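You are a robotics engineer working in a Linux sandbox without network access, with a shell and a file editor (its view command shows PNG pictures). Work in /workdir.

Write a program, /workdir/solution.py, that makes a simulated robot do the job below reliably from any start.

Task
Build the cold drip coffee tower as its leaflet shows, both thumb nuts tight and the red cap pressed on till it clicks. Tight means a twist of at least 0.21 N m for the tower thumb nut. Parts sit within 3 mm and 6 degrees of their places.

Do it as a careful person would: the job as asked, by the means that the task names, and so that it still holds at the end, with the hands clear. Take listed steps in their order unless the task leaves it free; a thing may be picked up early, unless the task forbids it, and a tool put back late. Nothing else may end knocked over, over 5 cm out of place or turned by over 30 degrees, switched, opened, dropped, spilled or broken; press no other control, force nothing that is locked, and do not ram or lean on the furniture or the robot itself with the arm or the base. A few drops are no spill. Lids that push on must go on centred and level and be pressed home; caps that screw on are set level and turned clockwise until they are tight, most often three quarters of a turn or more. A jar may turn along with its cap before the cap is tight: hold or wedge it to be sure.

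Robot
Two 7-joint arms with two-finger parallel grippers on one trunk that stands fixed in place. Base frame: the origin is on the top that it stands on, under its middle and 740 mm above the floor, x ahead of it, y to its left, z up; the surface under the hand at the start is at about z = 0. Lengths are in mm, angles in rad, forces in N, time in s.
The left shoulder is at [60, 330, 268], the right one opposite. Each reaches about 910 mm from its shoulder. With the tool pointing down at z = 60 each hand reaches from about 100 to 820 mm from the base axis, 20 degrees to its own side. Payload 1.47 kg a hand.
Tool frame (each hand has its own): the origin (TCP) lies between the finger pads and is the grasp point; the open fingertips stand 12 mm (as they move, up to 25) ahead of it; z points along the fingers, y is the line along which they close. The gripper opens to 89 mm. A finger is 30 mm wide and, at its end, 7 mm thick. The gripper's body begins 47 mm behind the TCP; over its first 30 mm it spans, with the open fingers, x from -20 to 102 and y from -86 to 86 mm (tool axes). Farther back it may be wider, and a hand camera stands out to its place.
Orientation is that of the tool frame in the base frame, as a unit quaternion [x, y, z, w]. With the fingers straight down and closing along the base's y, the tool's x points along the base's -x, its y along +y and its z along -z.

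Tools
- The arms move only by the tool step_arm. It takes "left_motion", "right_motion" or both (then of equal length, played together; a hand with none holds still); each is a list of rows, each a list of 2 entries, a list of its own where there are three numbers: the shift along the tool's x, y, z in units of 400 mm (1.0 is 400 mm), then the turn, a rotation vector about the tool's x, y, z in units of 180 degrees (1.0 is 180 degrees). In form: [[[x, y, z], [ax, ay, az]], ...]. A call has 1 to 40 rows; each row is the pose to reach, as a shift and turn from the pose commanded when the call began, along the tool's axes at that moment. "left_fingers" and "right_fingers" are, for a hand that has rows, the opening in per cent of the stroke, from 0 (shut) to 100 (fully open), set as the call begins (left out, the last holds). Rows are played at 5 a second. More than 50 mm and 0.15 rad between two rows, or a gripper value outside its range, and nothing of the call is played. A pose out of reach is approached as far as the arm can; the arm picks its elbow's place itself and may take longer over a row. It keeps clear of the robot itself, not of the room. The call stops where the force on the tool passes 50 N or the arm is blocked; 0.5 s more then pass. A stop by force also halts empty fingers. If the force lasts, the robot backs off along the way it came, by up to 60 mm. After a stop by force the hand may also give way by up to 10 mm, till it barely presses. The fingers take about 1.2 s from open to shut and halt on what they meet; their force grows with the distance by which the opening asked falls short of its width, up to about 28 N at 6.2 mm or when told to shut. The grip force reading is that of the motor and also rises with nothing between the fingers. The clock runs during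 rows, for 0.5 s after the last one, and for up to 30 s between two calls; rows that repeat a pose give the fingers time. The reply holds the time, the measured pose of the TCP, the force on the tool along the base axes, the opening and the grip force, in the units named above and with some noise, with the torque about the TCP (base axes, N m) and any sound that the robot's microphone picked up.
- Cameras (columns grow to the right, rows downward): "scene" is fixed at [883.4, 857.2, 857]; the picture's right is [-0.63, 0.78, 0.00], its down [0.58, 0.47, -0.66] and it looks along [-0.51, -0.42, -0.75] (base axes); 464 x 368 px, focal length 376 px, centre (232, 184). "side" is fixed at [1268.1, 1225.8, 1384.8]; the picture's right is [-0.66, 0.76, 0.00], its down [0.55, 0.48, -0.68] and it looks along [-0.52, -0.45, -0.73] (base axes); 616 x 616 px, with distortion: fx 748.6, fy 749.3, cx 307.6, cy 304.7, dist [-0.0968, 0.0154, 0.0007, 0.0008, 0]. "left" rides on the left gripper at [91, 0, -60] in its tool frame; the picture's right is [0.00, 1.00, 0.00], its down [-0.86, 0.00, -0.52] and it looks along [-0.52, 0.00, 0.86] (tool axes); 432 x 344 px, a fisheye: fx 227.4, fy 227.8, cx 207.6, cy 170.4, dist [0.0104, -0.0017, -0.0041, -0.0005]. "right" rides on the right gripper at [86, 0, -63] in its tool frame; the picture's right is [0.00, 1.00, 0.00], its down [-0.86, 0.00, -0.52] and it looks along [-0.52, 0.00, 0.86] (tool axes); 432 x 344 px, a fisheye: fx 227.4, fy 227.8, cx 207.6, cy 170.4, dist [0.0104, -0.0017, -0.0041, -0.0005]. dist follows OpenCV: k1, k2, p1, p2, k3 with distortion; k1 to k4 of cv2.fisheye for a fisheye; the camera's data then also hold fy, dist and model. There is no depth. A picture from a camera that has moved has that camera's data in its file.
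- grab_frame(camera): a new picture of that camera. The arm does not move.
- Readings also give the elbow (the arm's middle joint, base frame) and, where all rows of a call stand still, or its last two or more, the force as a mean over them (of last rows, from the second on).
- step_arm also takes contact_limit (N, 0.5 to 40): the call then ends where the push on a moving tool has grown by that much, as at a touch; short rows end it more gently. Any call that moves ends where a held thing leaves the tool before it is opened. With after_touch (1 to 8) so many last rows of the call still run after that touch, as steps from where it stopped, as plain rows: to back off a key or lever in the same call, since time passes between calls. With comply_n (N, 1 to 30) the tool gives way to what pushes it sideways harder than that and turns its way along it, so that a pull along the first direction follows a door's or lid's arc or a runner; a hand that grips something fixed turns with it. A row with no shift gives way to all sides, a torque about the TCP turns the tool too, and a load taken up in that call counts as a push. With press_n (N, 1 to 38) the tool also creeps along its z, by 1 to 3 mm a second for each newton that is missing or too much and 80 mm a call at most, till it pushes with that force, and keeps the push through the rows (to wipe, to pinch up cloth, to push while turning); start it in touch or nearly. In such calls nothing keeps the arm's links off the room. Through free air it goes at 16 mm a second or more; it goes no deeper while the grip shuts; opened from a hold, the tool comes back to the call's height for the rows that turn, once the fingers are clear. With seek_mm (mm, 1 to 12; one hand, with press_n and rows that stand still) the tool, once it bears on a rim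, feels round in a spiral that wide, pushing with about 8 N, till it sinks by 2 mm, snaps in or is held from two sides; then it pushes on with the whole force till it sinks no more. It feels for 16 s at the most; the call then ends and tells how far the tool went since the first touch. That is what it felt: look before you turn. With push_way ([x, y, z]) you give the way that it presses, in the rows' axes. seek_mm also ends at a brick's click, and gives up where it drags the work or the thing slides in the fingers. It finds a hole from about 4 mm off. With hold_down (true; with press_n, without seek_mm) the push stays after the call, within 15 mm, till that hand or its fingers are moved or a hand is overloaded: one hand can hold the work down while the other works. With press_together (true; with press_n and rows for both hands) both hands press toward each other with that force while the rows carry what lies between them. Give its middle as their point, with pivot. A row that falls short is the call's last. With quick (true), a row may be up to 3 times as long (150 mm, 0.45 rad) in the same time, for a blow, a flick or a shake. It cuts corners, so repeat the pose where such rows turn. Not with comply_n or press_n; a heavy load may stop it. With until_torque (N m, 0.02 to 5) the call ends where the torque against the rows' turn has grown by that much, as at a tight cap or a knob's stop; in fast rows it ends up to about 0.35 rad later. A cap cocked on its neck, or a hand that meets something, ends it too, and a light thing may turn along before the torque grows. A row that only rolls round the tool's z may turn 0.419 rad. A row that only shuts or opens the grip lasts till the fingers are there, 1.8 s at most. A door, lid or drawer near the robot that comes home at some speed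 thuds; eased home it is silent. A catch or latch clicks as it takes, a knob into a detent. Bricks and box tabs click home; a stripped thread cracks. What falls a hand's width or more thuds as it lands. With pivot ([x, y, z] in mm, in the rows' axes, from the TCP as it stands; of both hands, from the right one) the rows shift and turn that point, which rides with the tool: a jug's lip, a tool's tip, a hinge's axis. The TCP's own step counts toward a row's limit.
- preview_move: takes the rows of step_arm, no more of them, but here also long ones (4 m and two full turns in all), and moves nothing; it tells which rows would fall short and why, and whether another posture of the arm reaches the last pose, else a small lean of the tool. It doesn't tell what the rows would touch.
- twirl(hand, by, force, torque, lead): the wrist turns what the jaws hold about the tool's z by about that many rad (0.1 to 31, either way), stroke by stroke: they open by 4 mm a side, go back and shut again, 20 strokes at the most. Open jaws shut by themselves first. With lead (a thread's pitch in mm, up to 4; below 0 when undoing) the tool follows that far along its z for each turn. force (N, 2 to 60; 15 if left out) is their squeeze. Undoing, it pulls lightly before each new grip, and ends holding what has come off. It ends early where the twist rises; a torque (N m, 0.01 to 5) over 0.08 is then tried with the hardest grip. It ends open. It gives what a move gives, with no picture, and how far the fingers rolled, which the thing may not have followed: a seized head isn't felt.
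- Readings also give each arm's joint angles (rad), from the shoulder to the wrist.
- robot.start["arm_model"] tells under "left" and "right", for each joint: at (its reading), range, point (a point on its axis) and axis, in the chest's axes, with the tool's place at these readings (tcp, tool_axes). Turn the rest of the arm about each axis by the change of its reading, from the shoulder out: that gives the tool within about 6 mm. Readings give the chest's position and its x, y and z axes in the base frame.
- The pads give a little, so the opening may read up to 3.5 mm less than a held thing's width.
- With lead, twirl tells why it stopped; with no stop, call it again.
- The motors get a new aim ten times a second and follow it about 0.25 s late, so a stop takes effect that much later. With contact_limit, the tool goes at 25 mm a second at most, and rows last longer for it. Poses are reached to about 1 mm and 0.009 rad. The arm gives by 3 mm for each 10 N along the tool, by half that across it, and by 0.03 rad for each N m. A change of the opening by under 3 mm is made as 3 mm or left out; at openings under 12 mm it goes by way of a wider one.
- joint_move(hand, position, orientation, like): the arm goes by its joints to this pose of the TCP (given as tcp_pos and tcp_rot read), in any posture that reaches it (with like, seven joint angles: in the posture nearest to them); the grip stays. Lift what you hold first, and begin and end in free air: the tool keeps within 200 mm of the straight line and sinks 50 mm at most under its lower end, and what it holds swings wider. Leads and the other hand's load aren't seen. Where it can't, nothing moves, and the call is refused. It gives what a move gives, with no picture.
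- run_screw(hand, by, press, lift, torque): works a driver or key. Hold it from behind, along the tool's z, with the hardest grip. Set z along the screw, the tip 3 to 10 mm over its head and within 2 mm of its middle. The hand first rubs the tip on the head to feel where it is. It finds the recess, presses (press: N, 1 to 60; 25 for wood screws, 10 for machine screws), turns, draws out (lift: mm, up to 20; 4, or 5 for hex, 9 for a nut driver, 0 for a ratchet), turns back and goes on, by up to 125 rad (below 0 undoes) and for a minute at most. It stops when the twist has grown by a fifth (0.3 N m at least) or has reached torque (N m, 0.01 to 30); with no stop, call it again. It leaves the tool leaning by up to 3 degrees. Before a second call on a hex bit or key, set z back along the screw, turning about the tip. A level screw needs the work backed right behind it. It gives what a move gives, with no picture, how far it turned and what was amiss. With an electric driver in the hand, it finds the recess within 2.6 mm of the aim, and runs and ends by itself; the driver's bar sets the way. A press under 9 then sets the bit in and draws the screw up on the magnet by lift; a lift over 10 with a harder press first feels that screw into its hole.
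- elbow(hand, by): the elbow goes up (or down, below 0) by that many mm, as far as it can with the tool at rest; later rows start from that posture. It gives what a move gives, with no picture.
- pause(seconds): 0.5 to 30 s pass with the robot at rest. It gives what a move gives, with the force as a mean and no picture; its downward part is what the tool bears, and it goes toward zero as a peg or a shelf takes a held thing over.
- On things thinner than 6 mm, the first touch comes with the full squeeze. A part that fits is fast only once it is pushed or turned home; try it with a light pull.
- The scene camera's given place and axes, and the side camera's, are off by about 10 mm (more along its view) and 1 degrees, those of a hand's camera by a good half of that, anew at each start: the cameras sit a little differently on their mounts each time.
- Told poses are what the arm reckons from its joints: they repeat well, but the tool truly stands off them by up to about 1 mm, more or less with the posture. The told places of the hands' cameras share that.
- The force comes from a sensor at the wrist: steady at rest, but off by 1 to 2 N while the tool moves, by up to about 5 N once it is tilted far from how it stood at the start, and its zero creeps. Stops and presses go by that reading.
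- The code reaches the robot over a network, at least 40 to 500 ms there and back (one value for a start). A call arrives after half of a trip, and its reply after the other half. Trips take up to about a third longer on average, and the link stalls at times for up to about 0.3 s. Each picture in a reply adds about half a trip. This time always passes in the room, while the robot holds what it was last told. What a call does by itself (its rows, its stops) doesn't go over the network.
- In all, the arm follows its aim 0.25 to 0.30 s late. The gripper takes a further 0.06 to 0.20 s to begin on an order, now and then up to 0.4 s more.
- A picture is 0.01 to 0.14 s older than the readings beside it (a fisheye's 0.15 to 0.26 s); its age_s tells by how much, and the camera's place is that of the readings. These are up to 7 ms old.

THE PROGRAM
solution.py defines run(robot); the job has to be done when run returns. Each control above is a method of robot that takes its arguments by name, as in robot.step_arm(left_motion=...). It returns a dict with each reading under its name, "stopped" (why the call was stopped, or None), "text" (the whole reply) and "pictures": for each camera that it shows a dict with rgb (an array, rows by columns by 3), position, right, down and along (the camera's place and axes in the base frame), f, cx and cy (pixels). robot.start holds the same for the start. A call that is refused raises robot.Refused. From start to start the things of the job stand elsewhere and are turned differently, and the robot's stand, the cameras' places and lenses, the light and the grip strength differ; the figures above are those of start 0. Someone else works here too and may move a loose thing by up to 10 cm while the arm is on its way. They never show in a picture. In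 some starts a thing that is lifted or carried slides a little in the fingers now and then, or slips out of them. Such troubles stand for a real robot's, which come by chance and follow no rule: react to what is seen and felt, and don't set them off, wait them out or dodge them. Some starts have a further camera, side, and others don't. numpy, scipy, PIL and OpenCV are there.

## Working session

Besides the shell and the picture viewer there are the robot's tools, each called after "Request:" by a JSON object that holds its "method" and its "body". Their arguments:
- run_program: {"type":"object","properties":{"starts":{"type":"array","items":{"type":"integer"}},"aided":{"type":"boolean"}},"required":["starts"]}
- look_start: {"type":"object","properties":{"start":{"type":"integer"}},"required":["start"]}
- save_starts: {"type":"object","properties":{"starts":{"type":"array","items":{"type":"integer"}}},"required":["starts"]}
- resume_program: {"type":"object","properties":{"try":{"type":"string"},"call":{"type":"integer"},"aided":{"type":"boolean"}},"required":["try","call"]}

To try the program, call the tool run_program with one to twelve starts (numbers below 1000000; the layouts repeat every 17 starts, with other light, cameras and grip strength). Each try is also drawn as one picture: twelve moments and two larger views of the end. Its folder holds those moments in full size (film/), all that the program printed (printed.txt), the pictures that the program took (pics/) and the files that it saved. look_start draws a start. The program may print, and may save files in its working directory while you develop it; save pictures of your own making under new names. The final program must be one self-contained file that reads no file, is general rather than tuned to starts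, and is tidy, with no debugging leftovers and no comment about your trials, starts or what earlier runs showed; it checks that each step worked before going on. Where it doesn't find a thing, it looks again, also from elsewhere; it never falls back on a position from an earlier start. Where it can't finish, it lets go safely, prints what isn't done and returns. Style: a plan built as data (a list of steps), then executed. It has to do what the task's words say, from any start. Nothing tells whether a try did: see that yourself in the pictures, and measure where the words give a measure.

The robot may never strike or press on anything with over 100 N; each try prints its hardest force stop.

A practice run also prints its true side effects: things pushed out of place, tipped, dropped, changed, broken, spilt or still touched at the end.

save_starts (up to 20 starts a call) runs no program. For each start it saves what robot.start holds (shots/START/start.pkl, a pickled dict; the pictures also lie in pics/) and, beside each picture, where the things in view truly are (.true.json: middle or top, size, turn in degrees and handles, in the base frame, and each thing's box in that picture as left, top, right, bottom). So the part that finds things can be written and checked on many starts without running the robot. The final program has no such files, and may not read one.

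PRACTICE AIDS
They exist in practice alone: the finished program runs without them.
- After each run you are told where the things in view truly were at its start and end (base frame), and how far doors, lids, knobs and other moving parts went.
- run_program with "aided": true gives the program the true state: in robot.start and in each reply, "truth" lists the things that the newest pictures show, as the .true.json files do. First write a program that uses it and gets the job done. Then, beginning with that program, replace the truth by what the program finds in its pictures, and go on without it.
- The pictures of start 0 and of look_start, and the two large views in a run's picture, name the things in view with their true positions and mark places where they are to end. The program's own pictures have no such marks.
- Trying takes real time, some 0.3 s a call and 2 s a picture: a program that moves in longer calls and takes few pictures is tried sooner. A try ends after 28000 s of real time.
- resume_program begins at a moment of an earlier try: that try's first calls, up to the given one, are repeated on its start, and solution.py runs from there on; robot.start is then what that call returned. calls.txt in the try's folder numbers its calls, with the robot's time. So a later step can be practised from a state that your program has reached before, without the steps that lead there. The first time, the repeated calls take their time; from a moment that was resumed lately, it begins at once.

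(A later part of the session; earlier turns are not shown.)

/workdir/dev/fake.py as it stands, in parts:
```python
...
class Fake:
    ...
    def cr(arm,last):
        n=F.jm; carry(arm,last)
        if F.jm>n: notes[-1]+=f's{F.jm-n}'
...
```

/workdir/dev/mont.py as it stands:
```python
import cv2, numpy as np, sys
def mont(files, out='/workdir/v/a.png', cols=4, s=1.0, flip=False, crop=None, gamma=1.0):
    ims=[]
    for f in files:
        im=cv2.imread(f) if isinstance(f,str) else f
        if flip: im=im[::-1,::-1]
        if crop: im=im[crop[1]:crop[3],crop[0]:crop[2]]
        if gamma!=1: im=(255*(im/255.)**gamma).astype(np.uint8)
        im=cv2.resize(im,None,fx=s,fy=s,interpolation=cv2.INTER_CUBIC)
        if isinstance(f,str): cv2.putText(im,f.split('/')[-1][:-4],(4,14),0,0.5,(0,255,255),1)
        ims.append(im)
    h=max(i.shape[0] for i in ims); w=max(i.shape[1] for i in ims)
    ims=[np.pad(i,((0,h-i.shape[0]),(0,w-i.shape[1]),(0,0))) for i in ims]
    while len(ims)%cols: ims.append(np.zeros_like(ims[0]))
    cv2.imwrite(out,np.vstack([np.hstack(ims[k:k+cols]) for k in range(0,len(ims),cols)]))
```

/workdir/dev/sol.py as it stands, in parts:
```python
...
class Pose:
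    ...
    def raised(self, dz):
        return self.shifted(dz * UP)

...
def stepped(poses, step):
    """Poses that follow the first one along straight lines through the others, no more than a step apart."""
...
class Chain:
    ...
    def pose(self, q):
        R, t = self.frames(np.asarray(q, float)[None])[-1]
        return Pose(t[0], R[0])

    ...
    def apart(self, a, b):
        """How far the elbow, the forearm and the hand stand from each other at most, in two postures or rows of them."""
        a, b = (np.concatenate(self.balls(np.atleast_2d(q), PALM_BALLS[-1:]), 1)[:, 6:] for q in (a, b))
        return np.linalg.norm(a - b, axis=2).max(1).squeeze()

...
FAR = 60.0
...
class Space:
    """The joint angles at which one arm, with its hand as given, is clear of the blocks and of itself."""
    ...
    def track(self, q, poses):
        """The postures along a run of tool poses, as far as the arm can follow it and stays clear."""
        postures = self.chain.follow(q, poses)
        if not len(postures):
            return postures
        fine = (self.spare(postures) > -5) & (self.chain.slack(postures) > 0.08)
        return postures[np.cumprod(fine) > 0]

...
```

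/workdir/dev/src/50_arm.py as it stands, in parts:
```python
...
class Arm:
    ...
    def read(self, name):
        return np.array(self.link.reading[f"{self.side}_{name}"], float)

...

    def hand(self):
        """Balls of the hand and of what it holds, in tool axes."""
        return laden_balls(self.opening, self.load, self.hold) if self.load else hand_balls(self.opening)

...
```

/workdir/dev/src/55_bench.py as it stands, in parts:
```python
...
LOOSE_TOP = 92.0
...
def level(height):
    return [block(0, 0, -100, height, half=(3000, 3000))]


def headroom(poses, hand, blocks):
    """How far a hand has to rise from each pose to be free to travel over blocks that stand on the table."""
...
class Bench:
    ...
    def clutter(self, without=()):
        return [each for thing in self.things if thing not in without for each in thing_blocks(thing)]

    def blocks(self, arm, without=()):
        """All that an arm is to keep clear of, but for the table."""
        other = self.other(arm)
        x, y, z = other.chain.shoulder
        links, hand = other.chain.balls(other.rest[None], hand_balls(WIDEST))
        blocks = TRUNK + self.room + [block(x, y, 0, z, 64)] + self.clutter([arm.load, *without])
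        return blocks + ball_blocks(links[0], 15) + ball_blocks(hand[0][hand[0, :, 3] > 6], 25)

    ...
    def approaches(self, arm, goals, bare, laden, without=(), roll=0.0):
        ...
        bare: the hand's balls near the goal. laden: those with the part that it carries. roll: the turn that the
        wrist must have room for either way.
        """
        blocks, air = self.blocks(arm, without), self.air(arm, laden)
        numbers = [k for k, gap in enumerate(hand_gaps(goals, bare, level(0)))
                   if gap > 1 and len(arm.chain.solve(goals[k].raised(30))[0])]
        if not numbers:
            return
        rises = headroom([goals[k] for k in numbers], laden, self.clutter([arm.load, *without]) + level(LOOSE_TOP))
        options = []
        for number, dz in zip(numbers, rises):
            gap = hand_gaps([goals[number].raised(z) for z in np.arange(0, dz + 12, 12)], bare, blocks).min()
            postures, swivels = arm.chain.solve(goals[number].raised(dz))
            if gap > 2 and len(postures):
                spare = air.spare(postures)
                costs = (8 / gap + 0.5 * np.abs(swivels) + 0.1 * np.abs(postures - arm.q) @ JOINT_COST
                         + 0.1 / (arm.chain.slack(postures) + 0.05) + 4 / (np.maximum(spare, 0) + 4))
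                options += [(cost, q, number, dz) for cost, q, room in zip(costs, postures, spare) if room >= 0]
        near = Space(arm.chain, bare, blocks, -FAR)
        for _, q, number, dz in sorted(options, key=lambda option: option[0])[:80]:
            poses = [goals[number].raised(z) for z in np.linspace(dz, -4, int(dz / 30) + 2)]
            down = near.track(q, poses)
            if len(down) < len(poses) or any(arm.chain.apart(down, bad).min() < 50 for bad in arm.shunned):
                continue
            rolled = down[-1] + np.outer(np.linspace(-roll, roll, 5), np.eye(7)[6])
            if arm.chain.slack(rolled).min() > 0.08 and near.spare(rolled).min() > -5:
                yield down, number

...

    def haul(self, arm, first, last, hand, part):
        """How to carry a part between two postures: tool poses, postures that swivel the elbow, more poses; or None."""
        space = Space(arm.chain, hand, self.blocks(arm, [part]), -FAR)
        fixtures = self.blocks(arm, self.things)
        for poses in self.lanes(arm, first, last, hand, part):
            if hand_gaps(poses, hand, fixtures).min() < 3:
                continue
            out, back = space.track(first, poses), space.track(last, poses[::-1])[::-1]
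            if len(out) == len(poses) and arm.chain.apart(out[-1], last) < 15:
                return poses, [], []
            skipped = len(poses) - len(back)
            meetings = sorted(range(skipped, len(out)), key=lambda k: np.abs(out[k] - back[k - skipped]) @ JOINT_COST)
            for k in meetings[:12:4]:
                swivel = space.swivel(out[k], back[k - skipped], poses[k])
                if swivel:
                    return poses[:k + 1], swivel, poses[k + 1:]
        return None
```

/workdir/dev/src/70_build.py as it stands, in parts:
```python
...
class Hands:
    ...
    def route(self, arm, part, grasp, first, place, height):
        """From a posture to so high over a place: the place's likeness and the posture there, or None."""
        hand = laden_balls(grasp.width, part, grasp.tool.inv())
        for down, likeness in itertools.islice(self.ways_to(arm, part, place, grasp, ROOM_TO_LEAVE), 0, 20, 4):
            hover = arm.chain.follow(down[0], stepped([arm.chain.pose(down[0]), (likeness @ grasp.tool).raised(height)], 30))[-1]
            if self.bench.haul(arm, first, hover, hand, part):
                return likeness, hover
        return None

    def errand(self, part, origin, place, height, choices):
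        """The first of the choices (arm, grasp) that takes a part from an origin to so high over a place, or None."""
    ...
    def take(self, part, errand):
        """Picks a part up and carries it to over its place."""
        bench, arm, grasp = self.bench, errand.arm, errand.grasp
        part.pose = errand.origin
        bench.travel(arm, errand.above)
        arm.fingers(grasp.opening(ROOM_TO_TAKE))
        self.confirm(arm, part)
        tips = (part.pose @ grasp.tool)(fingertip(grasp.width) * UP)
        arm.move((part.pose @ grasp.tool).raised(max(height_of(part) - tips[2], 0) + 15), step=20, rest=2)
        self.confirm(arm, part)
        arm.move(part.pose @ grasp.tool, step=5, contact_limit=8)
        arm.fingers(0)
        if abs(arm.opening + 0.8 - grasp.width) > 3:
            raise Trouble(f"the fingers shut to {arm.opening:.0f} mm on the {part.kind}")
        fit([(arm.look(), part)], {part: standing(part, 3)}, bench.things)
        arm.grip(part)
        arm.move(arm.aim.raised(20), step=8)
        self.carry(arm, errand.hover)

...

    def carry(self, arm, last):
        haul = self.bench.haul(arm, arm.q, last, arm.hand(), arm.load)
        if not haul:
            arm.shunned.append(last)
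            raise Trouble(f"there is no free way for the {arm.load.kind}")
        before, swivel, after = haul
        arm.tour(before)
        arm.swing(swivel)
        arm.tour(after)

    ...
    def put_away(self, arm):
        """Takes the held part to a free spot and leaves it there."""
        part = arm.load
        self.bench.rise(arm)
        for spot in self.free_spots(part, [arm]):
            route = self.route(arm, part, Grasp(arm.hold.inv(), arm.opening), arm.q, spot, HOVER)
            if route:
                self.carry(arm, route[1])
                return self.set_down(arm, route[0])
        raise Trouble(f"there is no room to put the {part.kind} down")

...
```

```bash
cd /workdir/dev; cat fake.py par.sh devrun.py rec.py mk.py S.py lg.py rp.py; nproc; free -g
```

```text
"""kinematic stand-in for the robot: checks planning on the recorded layouts"""
from S import *
import time
class Refused(Exception): pass
class Fake:
    Refused=Refused
    def __init__(s,i):
        s.start=start(i); s.ch=chains(s.start); s.q={h:np.array(s.start[h+'_joint angles']) for h in HANDS}; s.open={h:88.8 for h in HANDS}; s.t=0; s.worst=(99,''); s.jm=0; s.n=0
    def reply(s,stopped=None,text=''):
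        r={'stopped':stopped,'text':text,'time_s':s.t}; s.n+=1
        for h in HANDS:
            p=s.ch[h].pose(s.q[h]); r|={h+'_tcp_pos':p.p,h+'_tcp_rot':Rotation.from_matrix(p.R).as_quat(),h+'_joint angles':s.q[h],h+'_opening':s.open[h],h+'_contact_force':np.zeros(3),h+'_gripper_force':0,h+'_moment':np.zeros(3)}
        return r
    def step_arm(s,**k):
        h=[h for h in HANDS if h+'_motion' in k][0]; p0=s.ch[h].pose(s.q[h]); rows=k[h+'_motion']; assert len(rows)<=40; assert np.linalg.norm(np.diff([[0,0,0]]+[r[0] for r in rows],axis=0),axis=1).max()*400<50
        Q=s.ch[h].follow(s.q[h],[p0@Pose(400*np.array(a),turn(np.pi*np.array(b))) for a,b in rows]); s.t+=.2*len(rows)+.8
        if len(Q)<len(rows) or s.ch[h].slack(Q).min()<0:
            a,b=rows[-1]; Q,_=s.ch[h].solve(p0@Pose(400*np.array(a),turn(np.pi*np.array(b)))); s.odd=getattr(s,'odd',0)+1
            if not len(Q): return s.reply('out of reach')
            Q=Q[[np.argmin(np.abs(Q-s.q[h]).sum(1))]]
        s.q[h]=Q[-1]
        if h+'_fingers' in k: s.open[h]=max(k[h+'_fingers']*.888,s.width if k[h+'_fingers']==0 else 0)
        return s.reply(text='click')
    def joint_move(s,hand,like,**k): s.q[hand]=np.array(like); s.jm+=1; s.t+=2; return s.reply()
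    def pause(s,seconds): s.t+=seconds; return s.reply()
    def twirl(s,**k): s.t+=150; return s.reply('the twist at the wrist rose')
def world(i,seed=None):
    d=pickle.load(open(f'/workdir/dev/lay/{i}.pkl','rb')); T=[Thing(k,upright(*p[:2],0,y)) for k,p,y in d['things']]
    return d['table'],Thing('leaflet',upright(*d['leaflet'][0][:2],0,d['leaflet'][1])),T
def simulate(i,seed=None,verbose=False):
    F=Fake(i); b=Builder(F); B=b.bench; (cx,cy,w,h,a),leaf,T=world(i); notes=[]
    for arm in B.arms[::-1]:
        arm.look=lambda:None; assert len(b.scout.look_round(arm,SURVEY_SPOTS[arm.side],420,4))==4; arm.rest=arm.q
    B.top=block(cx,cy,0,0,half=(w,h),yaw=a); B.room=[block(*upright(cx,cy,0,a)([0,h+1000-WALL_TRIM,0])[:2],0,2000,half=(3000,1000),yaw=a)]; B.furniture=[leaf]
    B.tower=[t for t in T if t.kind=='base']; B.loose=[t for t in T if t.kind!='base']
    if seed is not None:
        R=np.random.default_rng(seed)
        for t in B.tower+B.loose:
            for _ in range(200):
                old=t.pose; t.pose=upright(*(old.p[:2]+R.normal(size=2)*(20 if t.kind=='base' else 40)),0,R.uniform(-3.2,3.2)); bl=thing_balls(t); P=np.column_stack([t.pose(bl[:,:3]),bl[:,3]])
                if gaps([P],[x for u in B.things if u is not t for x in thing_blocks(u)])[0]>22 and (B.floor_space(P[:,:3]*[1,1,0])-P[:,3]).min()>(25 if t.kind!='base' else 40): break
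                t.pose=old
    for arm in B.arms[::-1]: B.park(arm)
    B.missing=[]
    H=b.hands; sol.fit=lambda *a,**k:[]; H.confirm=lambda *a:None; b.scout.follow_tower=lambda v:1; H.sight_load=lambda *a:1
    b.inspect=lambda arm,part,lows=0:(1,part.pose if part.kind!='nut' else upright(*part.pose.p[:2],196))
    H.lower=lambda arm,goal,level:(arm.move(goal),0)[1]
    take=H.take; carry=H.carry
    def tk(part,e): F.width=e.grasp.width; g=e.grasp.tool; notes.append(f"{e.arm.side[0].upper()}{'' if abs(g.R[2,0])<.01 else f'{g.R[2,0]:+.1f}'}"); return take(part,e)
    def cr(arm,last):
        n=F.jm; carry(arm,last)
        if F.jm>n: notes[-1]+=f's{F.jm-n}'
    H.take=tk; H.carry=cr; out=[]; t0=time.time()
    for st in PLAN:
        notes.clear(); F.width=0
        try: getattr(b,st.action)(st); out.append(st.kind[:3]+':'+'>'.join(notes) if notes else st.action[:3])
        except Trouble as e:
            out.append(f'[[{st}: {e}]]')
            for arm in B.arms: arm.load=None; F.q[arm.side]=arm.rest; B.link.call('pause',seconds=0); arm.aim=arm.tool
            if st.action=='set':
                p=[p for p in B.loose if p.kind==st.kind][0]; B.loose.remove(p); p.pose=H.place_of(st); B.tower.append(p)
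    print(i,seed,B.base.pose.p[:2].round(),' '.join(out),f'| sim {F.t:.0f}s {F.n} calls odd {getattr(F,"odd",0)} cpu {time.time()-t0:.0f}s',flush=True)
if __name__=='__main__':
    for a in sys.argv[1:]:
        a=int(a); simulate(a%17,a if a>16 else None)
#!/bin/bash
# par.sh script args... : splits the args over two processes
export OMP_NUM_THREADS=1 OPENBLAS_NUM_THREADS=1 OPENCV_FOR_THREADS_NUM=1
s=$1; shift; a=("$@"); [ ${#a[@]} = 0 ] && a=($(seq 0 16)); h=$(( (${#a[@]}+1)/2 ))
python $s ${a[@]:0:h} > /tmp/o1.txt 2>&1 &
[ ${#a[@]} -gt 1 ] && python $s ${a[@]:h} > /tmp/o2.txt 2>&1 || : ; wait; cat /tmp/o1.txt; [ ${#a[@]} -gt 1 ] && cat /tmp/o2.txt
np.set_printoptions(precision=1, suppress=True, linewidth=200)
_run=run; _carry=Builder.carry_out; NOTE=[]; STOP=None
def note(*a): NOTE.append(' '.join(map(str,a))); open('notes.txt','a').write(NOTE[-1]+'\n')
def _co(self,step):
    R=self.bench.link.robot
    if STOP and str(step).startswith(STOP): raise Trouble('dev stop')
    note(f'== {R.n} {self.bench.link.reading["time_s"]:.0f}s {step}')
    return _carry(self,step)
Builder.carry_out=_co
_print=print
def print(*a,**k): note('PRINT',_R[0].n,*a); _print(f'[{_R[0].n}]',*a,**k)
_R=[None]
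def run(robot):
    _R[0]=Rec(robot)
    _run(_R[0])
import pickle, time as _time
REPLAY=None
class Rec:
    """development recorder; with REPLAY=(run folder, call) it feeds the logged replies first"""
    def __init__(s, robot):
        s._r=robot; s.Refused=robot.Refused; s.old=[]; s.start=robot.start
        if REPLAY:
            log=[]
            with open(f'/workdir/runs/{REPLAY[0]}/log.pkl','rb') as f:
                while len(log)<=REPLAY[1]: log.append(pickle.load(f))
            s.start=log[0][2]; s.old=log[1:]
        s.log=[]; s.f=open('log.pkl','wb'); s.add(('start',{},s.start))
    def add(s,e): s.log.append(e); pickle.dump(e,s.f); s.f.flush()
    def __getattr__(s,name):
        f=getattr(s._r,name)
        def g(**kw):
            if s.old:
                n,k,r=s.old.pop(0)
                assert n==name,(n,name,len(s.log))
                if not s.old: print('---- live from here',flush=True)
            else:
                try: r=f(**kw)
                except s.Refused as e: r={'refused':str(e)}
            s.add((name,kw,r))
            if 'refused' in r: raise s.Refused(r['refused'])
            return r
        return g
    @property
    def n(s): return len(s.log)-1
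"""solution.py = src parts + dev additions"""
import sys,glob
src=''.join(open(f).read() for f in sorted(glob.glob('/workdir/dev/src/*.py')))
for f in sys.argv[1:]: src+='\n\n'+(f if '=' in f else open('/workdir/dev/'+f).read())
open('/workdir/solution.py','w').write(src)
compile(src,'s','exec')
"""loads the source parts as one module"""
import glob,sys,types,os
src=''.join(open(f).read() for f in sorted(glob.glob('/workdir/dev/src/*.py')))
if open('/workdir/dev/sol.py').read()!=src:
    tmp=f'/workdir/dev/sol.{os.getpid()}'; open(tmp,'w').write(src); os.replace(tmp,'/workdir/dev/sol.py')
sys.path.insert(0,'/workdir/dev')
from sol import *
import sol, pickle
np.set_printoptions(precision=2, suppress=True, linewidth=200)
def start(i): return pickle.load(open(f'/workdir/shots/{i}/start.pkl','rb'))
def chains(s): 
    ch=Pose(np.array(s['chest position']),np.eye(3))
    return {h:Chain(s['arm_model'][h],ch) for h in HANDS}
"""lg.py run from to : compact call log"""
from viz import *
log=load_log(sys.argv[1]); a=int(sys.argv[2]) if len(sys.argv)>2 else 0; b=int(sys.argv[3]) if len(sys.argv)>3 else len(log)
np.set_printoptions(precision=1,suppress=True)
side='left'
for k,(n,kw,r) in enumerate(log):
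    side=kw.get('hand') or ([h for h in HANDS if h+'_motion' in kw] or [side])[0]
    if not a<=k<=b: continue
    if 'refused' in r: print(k,n,'REFUSED',r['refused']); continue
    if n=='grab_frame': print(k,'pic',kw['camera']); continue
    if n=='start': continue
    o={x:(round(float(v),1) if np.isscalar(v) and not isinstance(v,str) else v) for x,v in kw.items() if 'motion' not in x and x not in('position','orientation','like','hand')}
    ex=''
    if n=='joint_move': ex=f"like {np.round(kw['like'],2).tolist()} got {r[side+'_joint angles']}"
    if n=='step_arm': m=kw[side+'_motion']; ex=f"{len(m)}x {np.array(m[-1][0])*400}"
    print(k,f"{r['time_s']:.0f}s",n[:5],side[0],ex,*[f'{x.replace(side+"_","")}={v}' for x,v in o.items()],'|',r[side+'_tcp_pos'],'F',r[side+'_contact_force'],'o',r[side+'_opening'],r['stopped'] or '')
"""offline replay of a log through the current program, as long as the calls' names agree"""
from viz import *
class Done(Exception): pass
class Replay:
    class Refused(Exception): pass
    def __init__(s,run,upto=None):
        s.log=load_log(run); s.start=s.log[0][2]; s.n=0; s.upto=upto or len(s.log)-1
    def __getattr__(s,name):
        def g(**kw):
            if s.n>=s.upto: raise Done()
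            s.n+=1; n,k,r=s.log[s.n]
            if n!=name: raise Done(f'diverged at {s.n}: {n} vs {name}')
            if 'refused' in r: raise s.Refused(r['refused'])
            return r
        return g
def replay(run,upto=None):
    R=Replay(run,upto); b=Builder(R)
    try:
        b.scout.survey()
        for st in PLAN: b.carry_out(st)
    except Done as e: print('replay ended',R.n,e)
    except Trouble as e: print('trouble',R.n,e)
    return b,R
2
               total        used        free      shared  buff/cache   available
Mem:               3           0           3           0           0           3
Swap:              0           0           0
```

View /workdir/start0/pics/000_side.png

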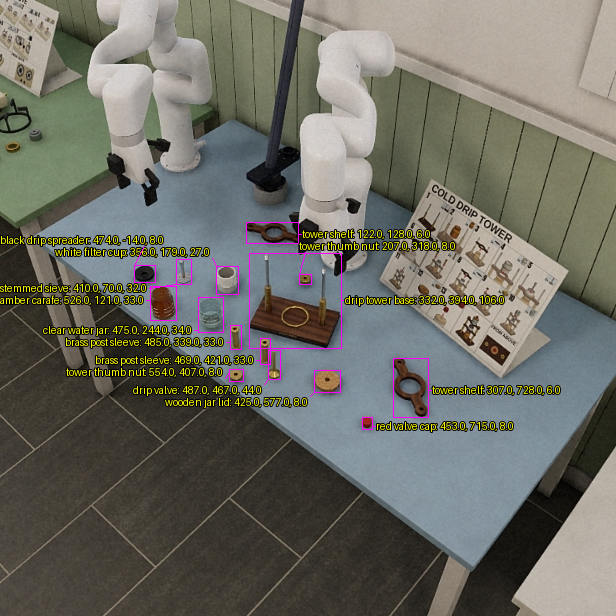

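```bash
cd /workdir; ls; ls runs | tail -50; ls runs/020*; cat dev/viz.py; cat shots/0/pics/000_side.true.json | head -c 2500
```

```text
dev
pics
runs
shots
solution.py
start0
v
002_start13
003_start11
004_start11
005_start14
006_start13
007_start13
008_start13
009_start13
010_start13
011_start13
012_start13
013_start13
014_start13
014_start14
015_start13
015_start14
015_start30
016_start14
016_start30
017_start102
017_start103
017_start104
017_start105
017_start106
017_start107
017_start108
017_start109
017_start110
018_start111
018_start112
018_start113
018_start114
018_start115
018_start116
018_start117
018_start118
019_start119
020_start119
020_start120
020_start122
runs/020_start119:
calls.txt
film
film.png
log.pkl
notes.txt
pics
printed.txt
solution.py

runs/020_start120:
calls.txt
film
film.png
log.pkl
notes.txt
pics
printed.txt
solution.py

runs/020_start122:
calls.txt
film
film.png
log.pkl
notes.txt
pics
printed.txt
solution.py
from S import *
import glob
from mont import mont
def show(edges,k=4,pad=10,box=None,gamma=0.75,label=''):
    if not isinstance(edges,list): edges=[edges]
    v=edges[0].view; P=np.vstack([e.pixels() for e in edges])
    lo=np.maximum(P.min(0)-pad,0).astype(int); hi=np.minimum(P.max(0)+pad,v.size).astype(int)
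    if box: k=min(box/(hi-lo))
    im=(255*(v.rgb[lo[1]:hi[1],lo[0]:hi[0],::-1]/255)**gamma).astype(np.uint8); im=cv2.resize(im,None,fx=k,fy=k,interpolation=cv2.INTER_CUBIC)
    for e in edges:
        for p,o in zip(e.pixels(),e.sorts): cv2.circle(im,tuple((((p-lo+.5)*k-.5)*16).astype(int)),16,[(255,0,255),(0,255,0),(0,0,255)][o],-1,cv2.LINE_AA,4)
    cv2.putText(im,label,(3,14),0,0.5,(0,255,255))
    return im
def truth_things(T):
    return [Thing(t['name'].split()[-1],upright(*t['centre'][:2],t['foot_top_z'][0],np.radians(t['yaw']))) for t in T if 'leaflet' not in t['name']]
def tool_of(r,h): return Pose(np.array(r[h+'_tcp_pos']),Rotation.from_quat(r[h+'_tcp_rot']).as_matrix())
def load_log(path):
    if '/' not in path: path=glob.glob(f'/workdir/runs/{path}*/log.pkl')[0]
    log=[]
    with open(path,'rb') as f:
        try:
            while 1: log.append(pickle.load(f))
        except EOFError: pass
    return log[0] if isinstance(log[0],list) else log
def log_views(path):
    log=load_log(path); out=[]; last=None; s=log[0][2]; M={h:Mount(*[tool_of(s,h).inv()@told_pose(s['pictures'][h])]*2) for h in HANDS}
    for h in HANDS: M[h].home=M[h].pose
    for k,(n,kw,r) in enumerate(log):
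        if 'left_tcp_pos' in r: last=r
        if n=='grab_frame' and kw['camera'] in HANDS:
            h=kw['camera']
            v=View(r['pictures'][h],M[h],tool_of(last,h),last[h+'_opening']); v.tool=v.pose; v.hand=h; v.truth=r.get('truth'); v.k=k; v.reading=last; out.append(v)
    return out,M,log
def survey(i):
    """views (hand + fixed) and true things of survey run i (0..16)"""
    n=102+i; V,M,log=log_views(glob.glob(f'/workdir/runs/01[78]_start{n}/log.pkl')[0])
    for nme,kw,r in log:
        if nme=='grab_frame' and kw['camera'] not in HANDS:
            p=r['pictures'][kw['camera']]; v=View(p,Mount(*[told_pose(p)]*2)); v.hand=kw['camera']; v.truth=r['truth']; V.append(v)
    T={}
    for nme,kw,r in log:
        for t in r.get('truth',[]): T.setdefault((t['name'],round(t['centre'][0]/25),round(t['centre'][1]/25)) if t['name'] in('tower shelf','brass post sleeve','tower thumb nut') else t['name'],t)
    U=[]
    for t in T.values():
        if not any(u['name']==t['name'] and np.linalg.norm(np.subtract(u['centre'],t['centre']))<10 for u in U): U.append(t)
    leaf=[t for t in U if 'leaflet' in t['name']]
    return V,truth_things(U),(leaf[0] if leaf else None),log
{"time_s": 0.0, "things": [{"name": "drip tower base", "centre": [332.0, 394.0, 106.0], "size": [202.0, 112.0, 212.0], "yaw": 113.0, "tilt": 0, "foot_top_z": [0.0, 212.0], "box": [249, 253, 341, 348]}, {"name": "amber carafe", "centre": [526.0, 121.0, 33.0], "size": [58.0, 58.0, 66.0], "yaw": -77.0, "tilt": 0, "foot_top_z": [0.0, 66.0], "box": [150, 286, 176, 320]}, {"name": "tower shelf", "centre": [122.0, 128.0, 6.0], "size": [168.0, 74.0, 12.0], "yaw": -68.0, "tilt": 0, "foot_top_z": [0.0, 12.0], "box": [246, 222, 298, 243]}, {"name": "white filter cup", "centre": [356.0, 179.0, 27.0], "size":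 [58.0, 58.0, 54.0], "yaw": -52.0, "tilt": 0, "foot_top_z": [0.0, 54.0], "box": [216, 266, 238, 294]}, {"name": "stemmed sieve", "centre": [410.0, 70.0, 32.0], "size": [40.0, 40.0, 64.0], "yaw": 134.0, "tilt": 0, "foot_top_z": [0.0, 64.0], "box": [176, 259, 191, 284]}, {"name": "black drip spreader", "centre": [474.0, -14.0, 8.0], "size": [52.0, 52.0, 15.0], "yaw": 166.0, "tilt": 0, "foot_top_z": [0.0, 15.0], "box": [134, 265, 155, 282]}, {"name": "brass post sleeve", "centre": [485.0, 339.0, 33.0], "size": [22.0, 22.0, 66.0], "yaw": -158.0, "tilt": 0, "foot_top_z": [0.0, 66.0], "box": [230, 325, 241, 349]}, {"name": "brass post sleeve", "centre": [469.0, 421.0, 33.0], "size": [22.0, 22.0, 66.0], "yaw": 81.0, "tilt": 0, "foot_top_z": [0.0, 66.0], "box": [260, 338, 270, 364]}, {"name": "tower shelf", "centre": [307.0, 728.0, 6.0], "size": [168.0, 74.0, 12.0], "yaw": -123.0, "tilt": 0, "foot_top_z": [0.0, 12.0], "box": [393, 358, 428, 417]}, {"name": "clear water jar", "centre": [475.0, 244.0, 34.0], "size": [58.0, 58.0, 68.0], "yaw": 179.0, "tilt": 0, "foot_top_z": [0.0, 68.0], "box": [198, 297, 223, 332]}, {"name": "drip valve", "centre": [487.0, 467.0, 44.0], "size": [28.0, 28.0, 88.0], "yaw": 81.0, "tilt": 0, "foot_top_z": [0.0, 88.0], "box": [268, 350, 280, 379]}, {"name": "wooden jar lid", "centre": [425.0, 577.0, 8.0], "size": [58.0, 58.0, 16.0], "yaw": -65.0, "tilt": 0, "foot_top_z": [0.0, 16.0], "box": [314, 370, 340, 392]}, {"name": "tower thumb nut", "centre": [207.0, 318.0, 8.0], "size": [30.0, 30.0, 15.0], "yaw": 106.0, "tilt": 0, "foot_top_z": [0.0, 15.0], "box": [299, 274, 311, 284]}, {"name": "tower thumb nut", "centre": [554.0, 407.0, 8.0], "size": [30.0, 30.0, 15.0], "yaw": 29.0, "tilt": 0, "foot_top_z": [0.0, 15.0], "box": [229, 369, 243, 381]}, {"name":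 "red valve cap", "centre": [453.0, 715.0, 8.0], "size": [22.0, 22.0, 16.0], "yaw": 127.0, "tilt
```

```bash
cd /workdir/dev; python - <<'E'
import re
p='src/55_bench.py'; s=open(p).read()
s=s.replace("rises = headroom([goals[k] for k in numbers], laden, self.clutter([arm.load, *without]) + level(LOOSE_TOP))","rises = headroom([goals[k] for k in numbers], laden, self.clutter([arm.load]) + level(LOOSE_TOP))")
s=s.replace('''    def haul(self, arm, first, last, hand, part):
        """How to carry a part between two postures: tool poses, postures that swivel the elbow, more poses; or None."""
        space = Space(arm.chain, hand, self.blocks(arm, [part]), -FAR)
        fixtures = self.blocks(arm, self.things)
''','''    def haul(self, arm, first, last, drop, hand, part):
        """How to carry a part between two postures: tool poses, postures that swivel the elbow, more poses; or None.

        Any other posture will do for the last one if the tool can go down by drop from there.
        """
        space = Space(arm.chain, hand, self.blocks(arm, [part]), -FAR)
        fixtures, end = self.blocks(arm, self.things), arm.chain.pose(last)
        descent = stepped([end, end.raised(-drop)], 30)
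''')
s=s.replace('''            out, back = space.track(first, poses), space.track(last, poses[::-1])[::-1]
            if len(out) == len(poses) and arm.chain.apart(out[-1], last) < 15:
                return poses, [], []
''','''            out = space.track(first, poses + descent)
            if len(out) == len(poses + descent) and not arm.shuns(out[len(poses):]):
                return poses, [], []
            out, back = out[:len(poses)], space.track(last, poses[::-1])[::-1]
''')
s=s.replace("if len(down) < len(poses) or any(arm.chain.apart(down, bad).min() < 50 for bad in arm.shunned):","if len(down) < len(poses) or arm.shuns(down):")
open(p,'w').write(s)
p='src/50_arm.py'; s=open(p).read()
s=s.replace('''    def hand(self):
''','''    def shuns(self, postures):
        """Whether any of the postures is like one in which a move has failed."""
        return any(self.chain.apart(postures, bad).min() < 50 for bad in self.shunned)

    def hand(self):
''')
open(p,'w').write(s)
p='src/70_build.py'; s=open(p).read()
s=s.replace("if self.bench.haul(arm, first, hover, hand, part):","if self.bench.haul(arm, first, hover, height + 4, hand, part):")
s=s.replace("self.carry(arm, errand.hover)","self.carry(arm, errand.place, errand.hover)")
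s=s.replace('''    def carry(self, arm, last):
        haul = self.bench.haul(arm, arm.q, last, arm.hand(), arm.load)''','''    def carry(self, arm, place, last):
        drop = (arm.chain.pose(last) @ arm.hold).p[2] - place.p[2] + 4
        haul = self.bench.haul(arm, arm.q, last, drop, arm.hand(), arm.load)''')
s=s.replace("self.carry(arm, route[1])","self.carry(arm, *route)")
open(p,'w').write(s)
p='fake.py'; s=open(p).read()
s=s.replace("def cr(arm,last):\n        n=F.jm; carry(arm,last)","def cr(arm,*a):\n        n=F.jm; carry(arm,*a)")
open(p,'w').write(s)
E
time ./par.sh fake.py
```

```text
0 None [332. 394.] car:L she:L cup:L sie:L spr:L sle:L sle:Ls1 she:L nut:L-0.2 tig nut:L tig jar:L val:L lid:L cap:L pre | sim 821s 262 calls odd 0 cpu 31s
1 None [350. 310.] car:L+0.5s11 she:L cup:L sie:L spr:Ls1 sle:L sle:L she:L nut:L-0.5s4 tig nut:L tig jar:L val:L lid:L cap:L pre | sim 879s 289 calls odd 0 cpu 31s
2 None [303. 314.] car:Ls3 she:L cup:Ls5 [[set the sieve: there is no room to pass the sieve on]] spr:Ls3 sle:L+0.2 sle:L+0.2 she:L nut:L tig nut:Ls4 tig jar:Ls6 val:Ls5 lid:Ls7 cap:Ls4 pre | sim 881s 296 calls odd 0 cpu 95s
3 None [272. 326.] car:Ls9 she:Ls14 cup:Ls3 sie:Ls4 spr:Ls4 sle:L sle:Ls7 she:Ls5 nut:Ls2 tig nut:Ls7 tig jar:Ls5 val:L+0.2s3 lid:Ls5 cap:Ls6 pre | sim 1032s 364 calls odd 0 cpu 29s
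4 None [263. 292.] car:L+0.5s2 she:L cup:Ls5 sie:Ls4 spr:Ls6 sle:L sle:L+0.2 she:Ls6 nut:L tig nut:Ls7 tig jar:Ls6 val:Ls5 lid:Ls9 cap:Ls9 pre | sim 983s 342 calls odd 0 cpu 32s
5 None [313. 115.] car:L she:L cup:L sie:L spr:L sle:L sle:R she:L nut:L+0.2 tig nut:R tig jar:L val:L lid:L-0.2s15 cap:L pre | sim 881s 292 calls odd 0 cpu 31s
6 None [267. 394.] car:L+0.5s7 she:Ls3 cup:Ls12 sie:Ls9 spr:Ls13 sle:L+0.2s3 sle:L [[set the shelf: no arm can take the shelf there]] nut:Ls17 tig nut:L tig jar:Ls5 val:Ls3 lid:Ls4 cap:Ls5 pre | sim 988s 346 calls odd 0 cpu 47s
7 None [531. 228.] car:L-0.5 she:L cup:L sie:L spr:L+0.2 sle:L sle:L she:R>L nut:L tig nut:L tig jar:L val:L lid:L cap:L pre | sim 872s 286 calls odd 0 cpu 35s
8 None [285. 299.] car:R she:Ls5 cup:R sie:L>R spr:R sle:L+0.2 sle:L she:L nut:L+0.2s5 [[tighten the nut on one post: no arm can get at the nut]] nut:L tig jar:Ls6 val:Ls7 lid:Ls6 cap:L pre | sim 798s 324 calls odd 0 cpu 35s
9 None [274. 402.] car:Ls6 she:L cup:Ls7 sie:Ls6 spr:Ls4 sle:L+0.2 sle:L+0.2s10 she:Ls5 nut:L tig nut:Ls19 tig jar:L val:L lid:L cap:L pre | sim 978s 342 calls odd 0 cpu 33s
10 None [195.   2.] car:R [[set the shelf: no arm can take the shelf there]] cup:R sie:R+0.2>R spr:R sle:L sle:L [[set the shelf: no arm can take the shelf there]] nut:L tig nut:R tig jar:R val:R lid:L+0.2 cap:L pre | sim 812s 259 calls odd 0 cpu 37s
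11 None [281. 324.] car:Ls8 she:Ls16 cup:Ls4 sie:L spr:L sle:L sle:Ls8 she:L nut:L tig nut:Ls9 tig jar:Ls5 val:Ls3 lid:Ls4 cap:Ls3 pre | sim 965s 334 calls odd 0 cpu 24s
12 None [240. 285.] car:L+0.5s6 she:L+0.2s3>Ls6 cup:L sie:L spr:L sle:R sle:L-0.2 she:L nut:L tig nut:L tig jar:L val:L lid:L+0.2s6 cap:L pre | sim 964s 323 calls odd 0 cpu 33s
13 None [406. 297.] car:L she:L cup:L sie:L spr:L sle:L sle:L she:L nut:L tig nut:L tig jar:L-0.2 val:L lid:L cap:L pre | sim 802s 251 calls odd 0 cpu 23s
14 None [286. 296.] car:Ls5 she:Ls3 cup:Ls5 sie:Ls3 spr:Ls5 sle:L+0.2s1 sle:L she:Ls4 nut:L+0.2s9 [[tighten the nut on one post: no arm can get at the nut]] nut:L tig jar:Ls5 val:Ls7 lid:L cap:Ls2 pre | sim 776s 315 calls odd 0 cpu 25s
15 None [291. 283.] car:Ls6 she:Ls8 cup:Ls4 sie:L spr:Ls4 sle:L+0.2s2 sle:L she:Ls4 nut:L+0.2 [[tighten the nut on one post: no arm can get at the nut]] nut:L tig jar:Ls6 val:Ls3 lid:Ls7 cap:Ls6 pre | sim 776s 315 calls odd 0 cpu 25s
16 None [244. 301.] car:L+0.5s11 [[set the shelf: no arm can set the shelf there]] cup:L+0.2s3 [[set the sieve: no arm can set the sieve there]] spr:L+0.2s9 sle:L+0.2s9 sle:R [[set the shelf: no arm can set the shelf there]] nut:L+0.2s3 [[tighten the nut on one post: no arm can get at the nut]] nut:Ls4 tig jar:L+0.2s8 val:L+0.2s7 lid:L+0.2s2 cap:L+0.2 [[press the cap: no arm can get at the cap]] | sim 692s 280 calls odd 0 cpu 36s
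real	6m8.887s
user	9m45.574s
sys	0m18.226s
```

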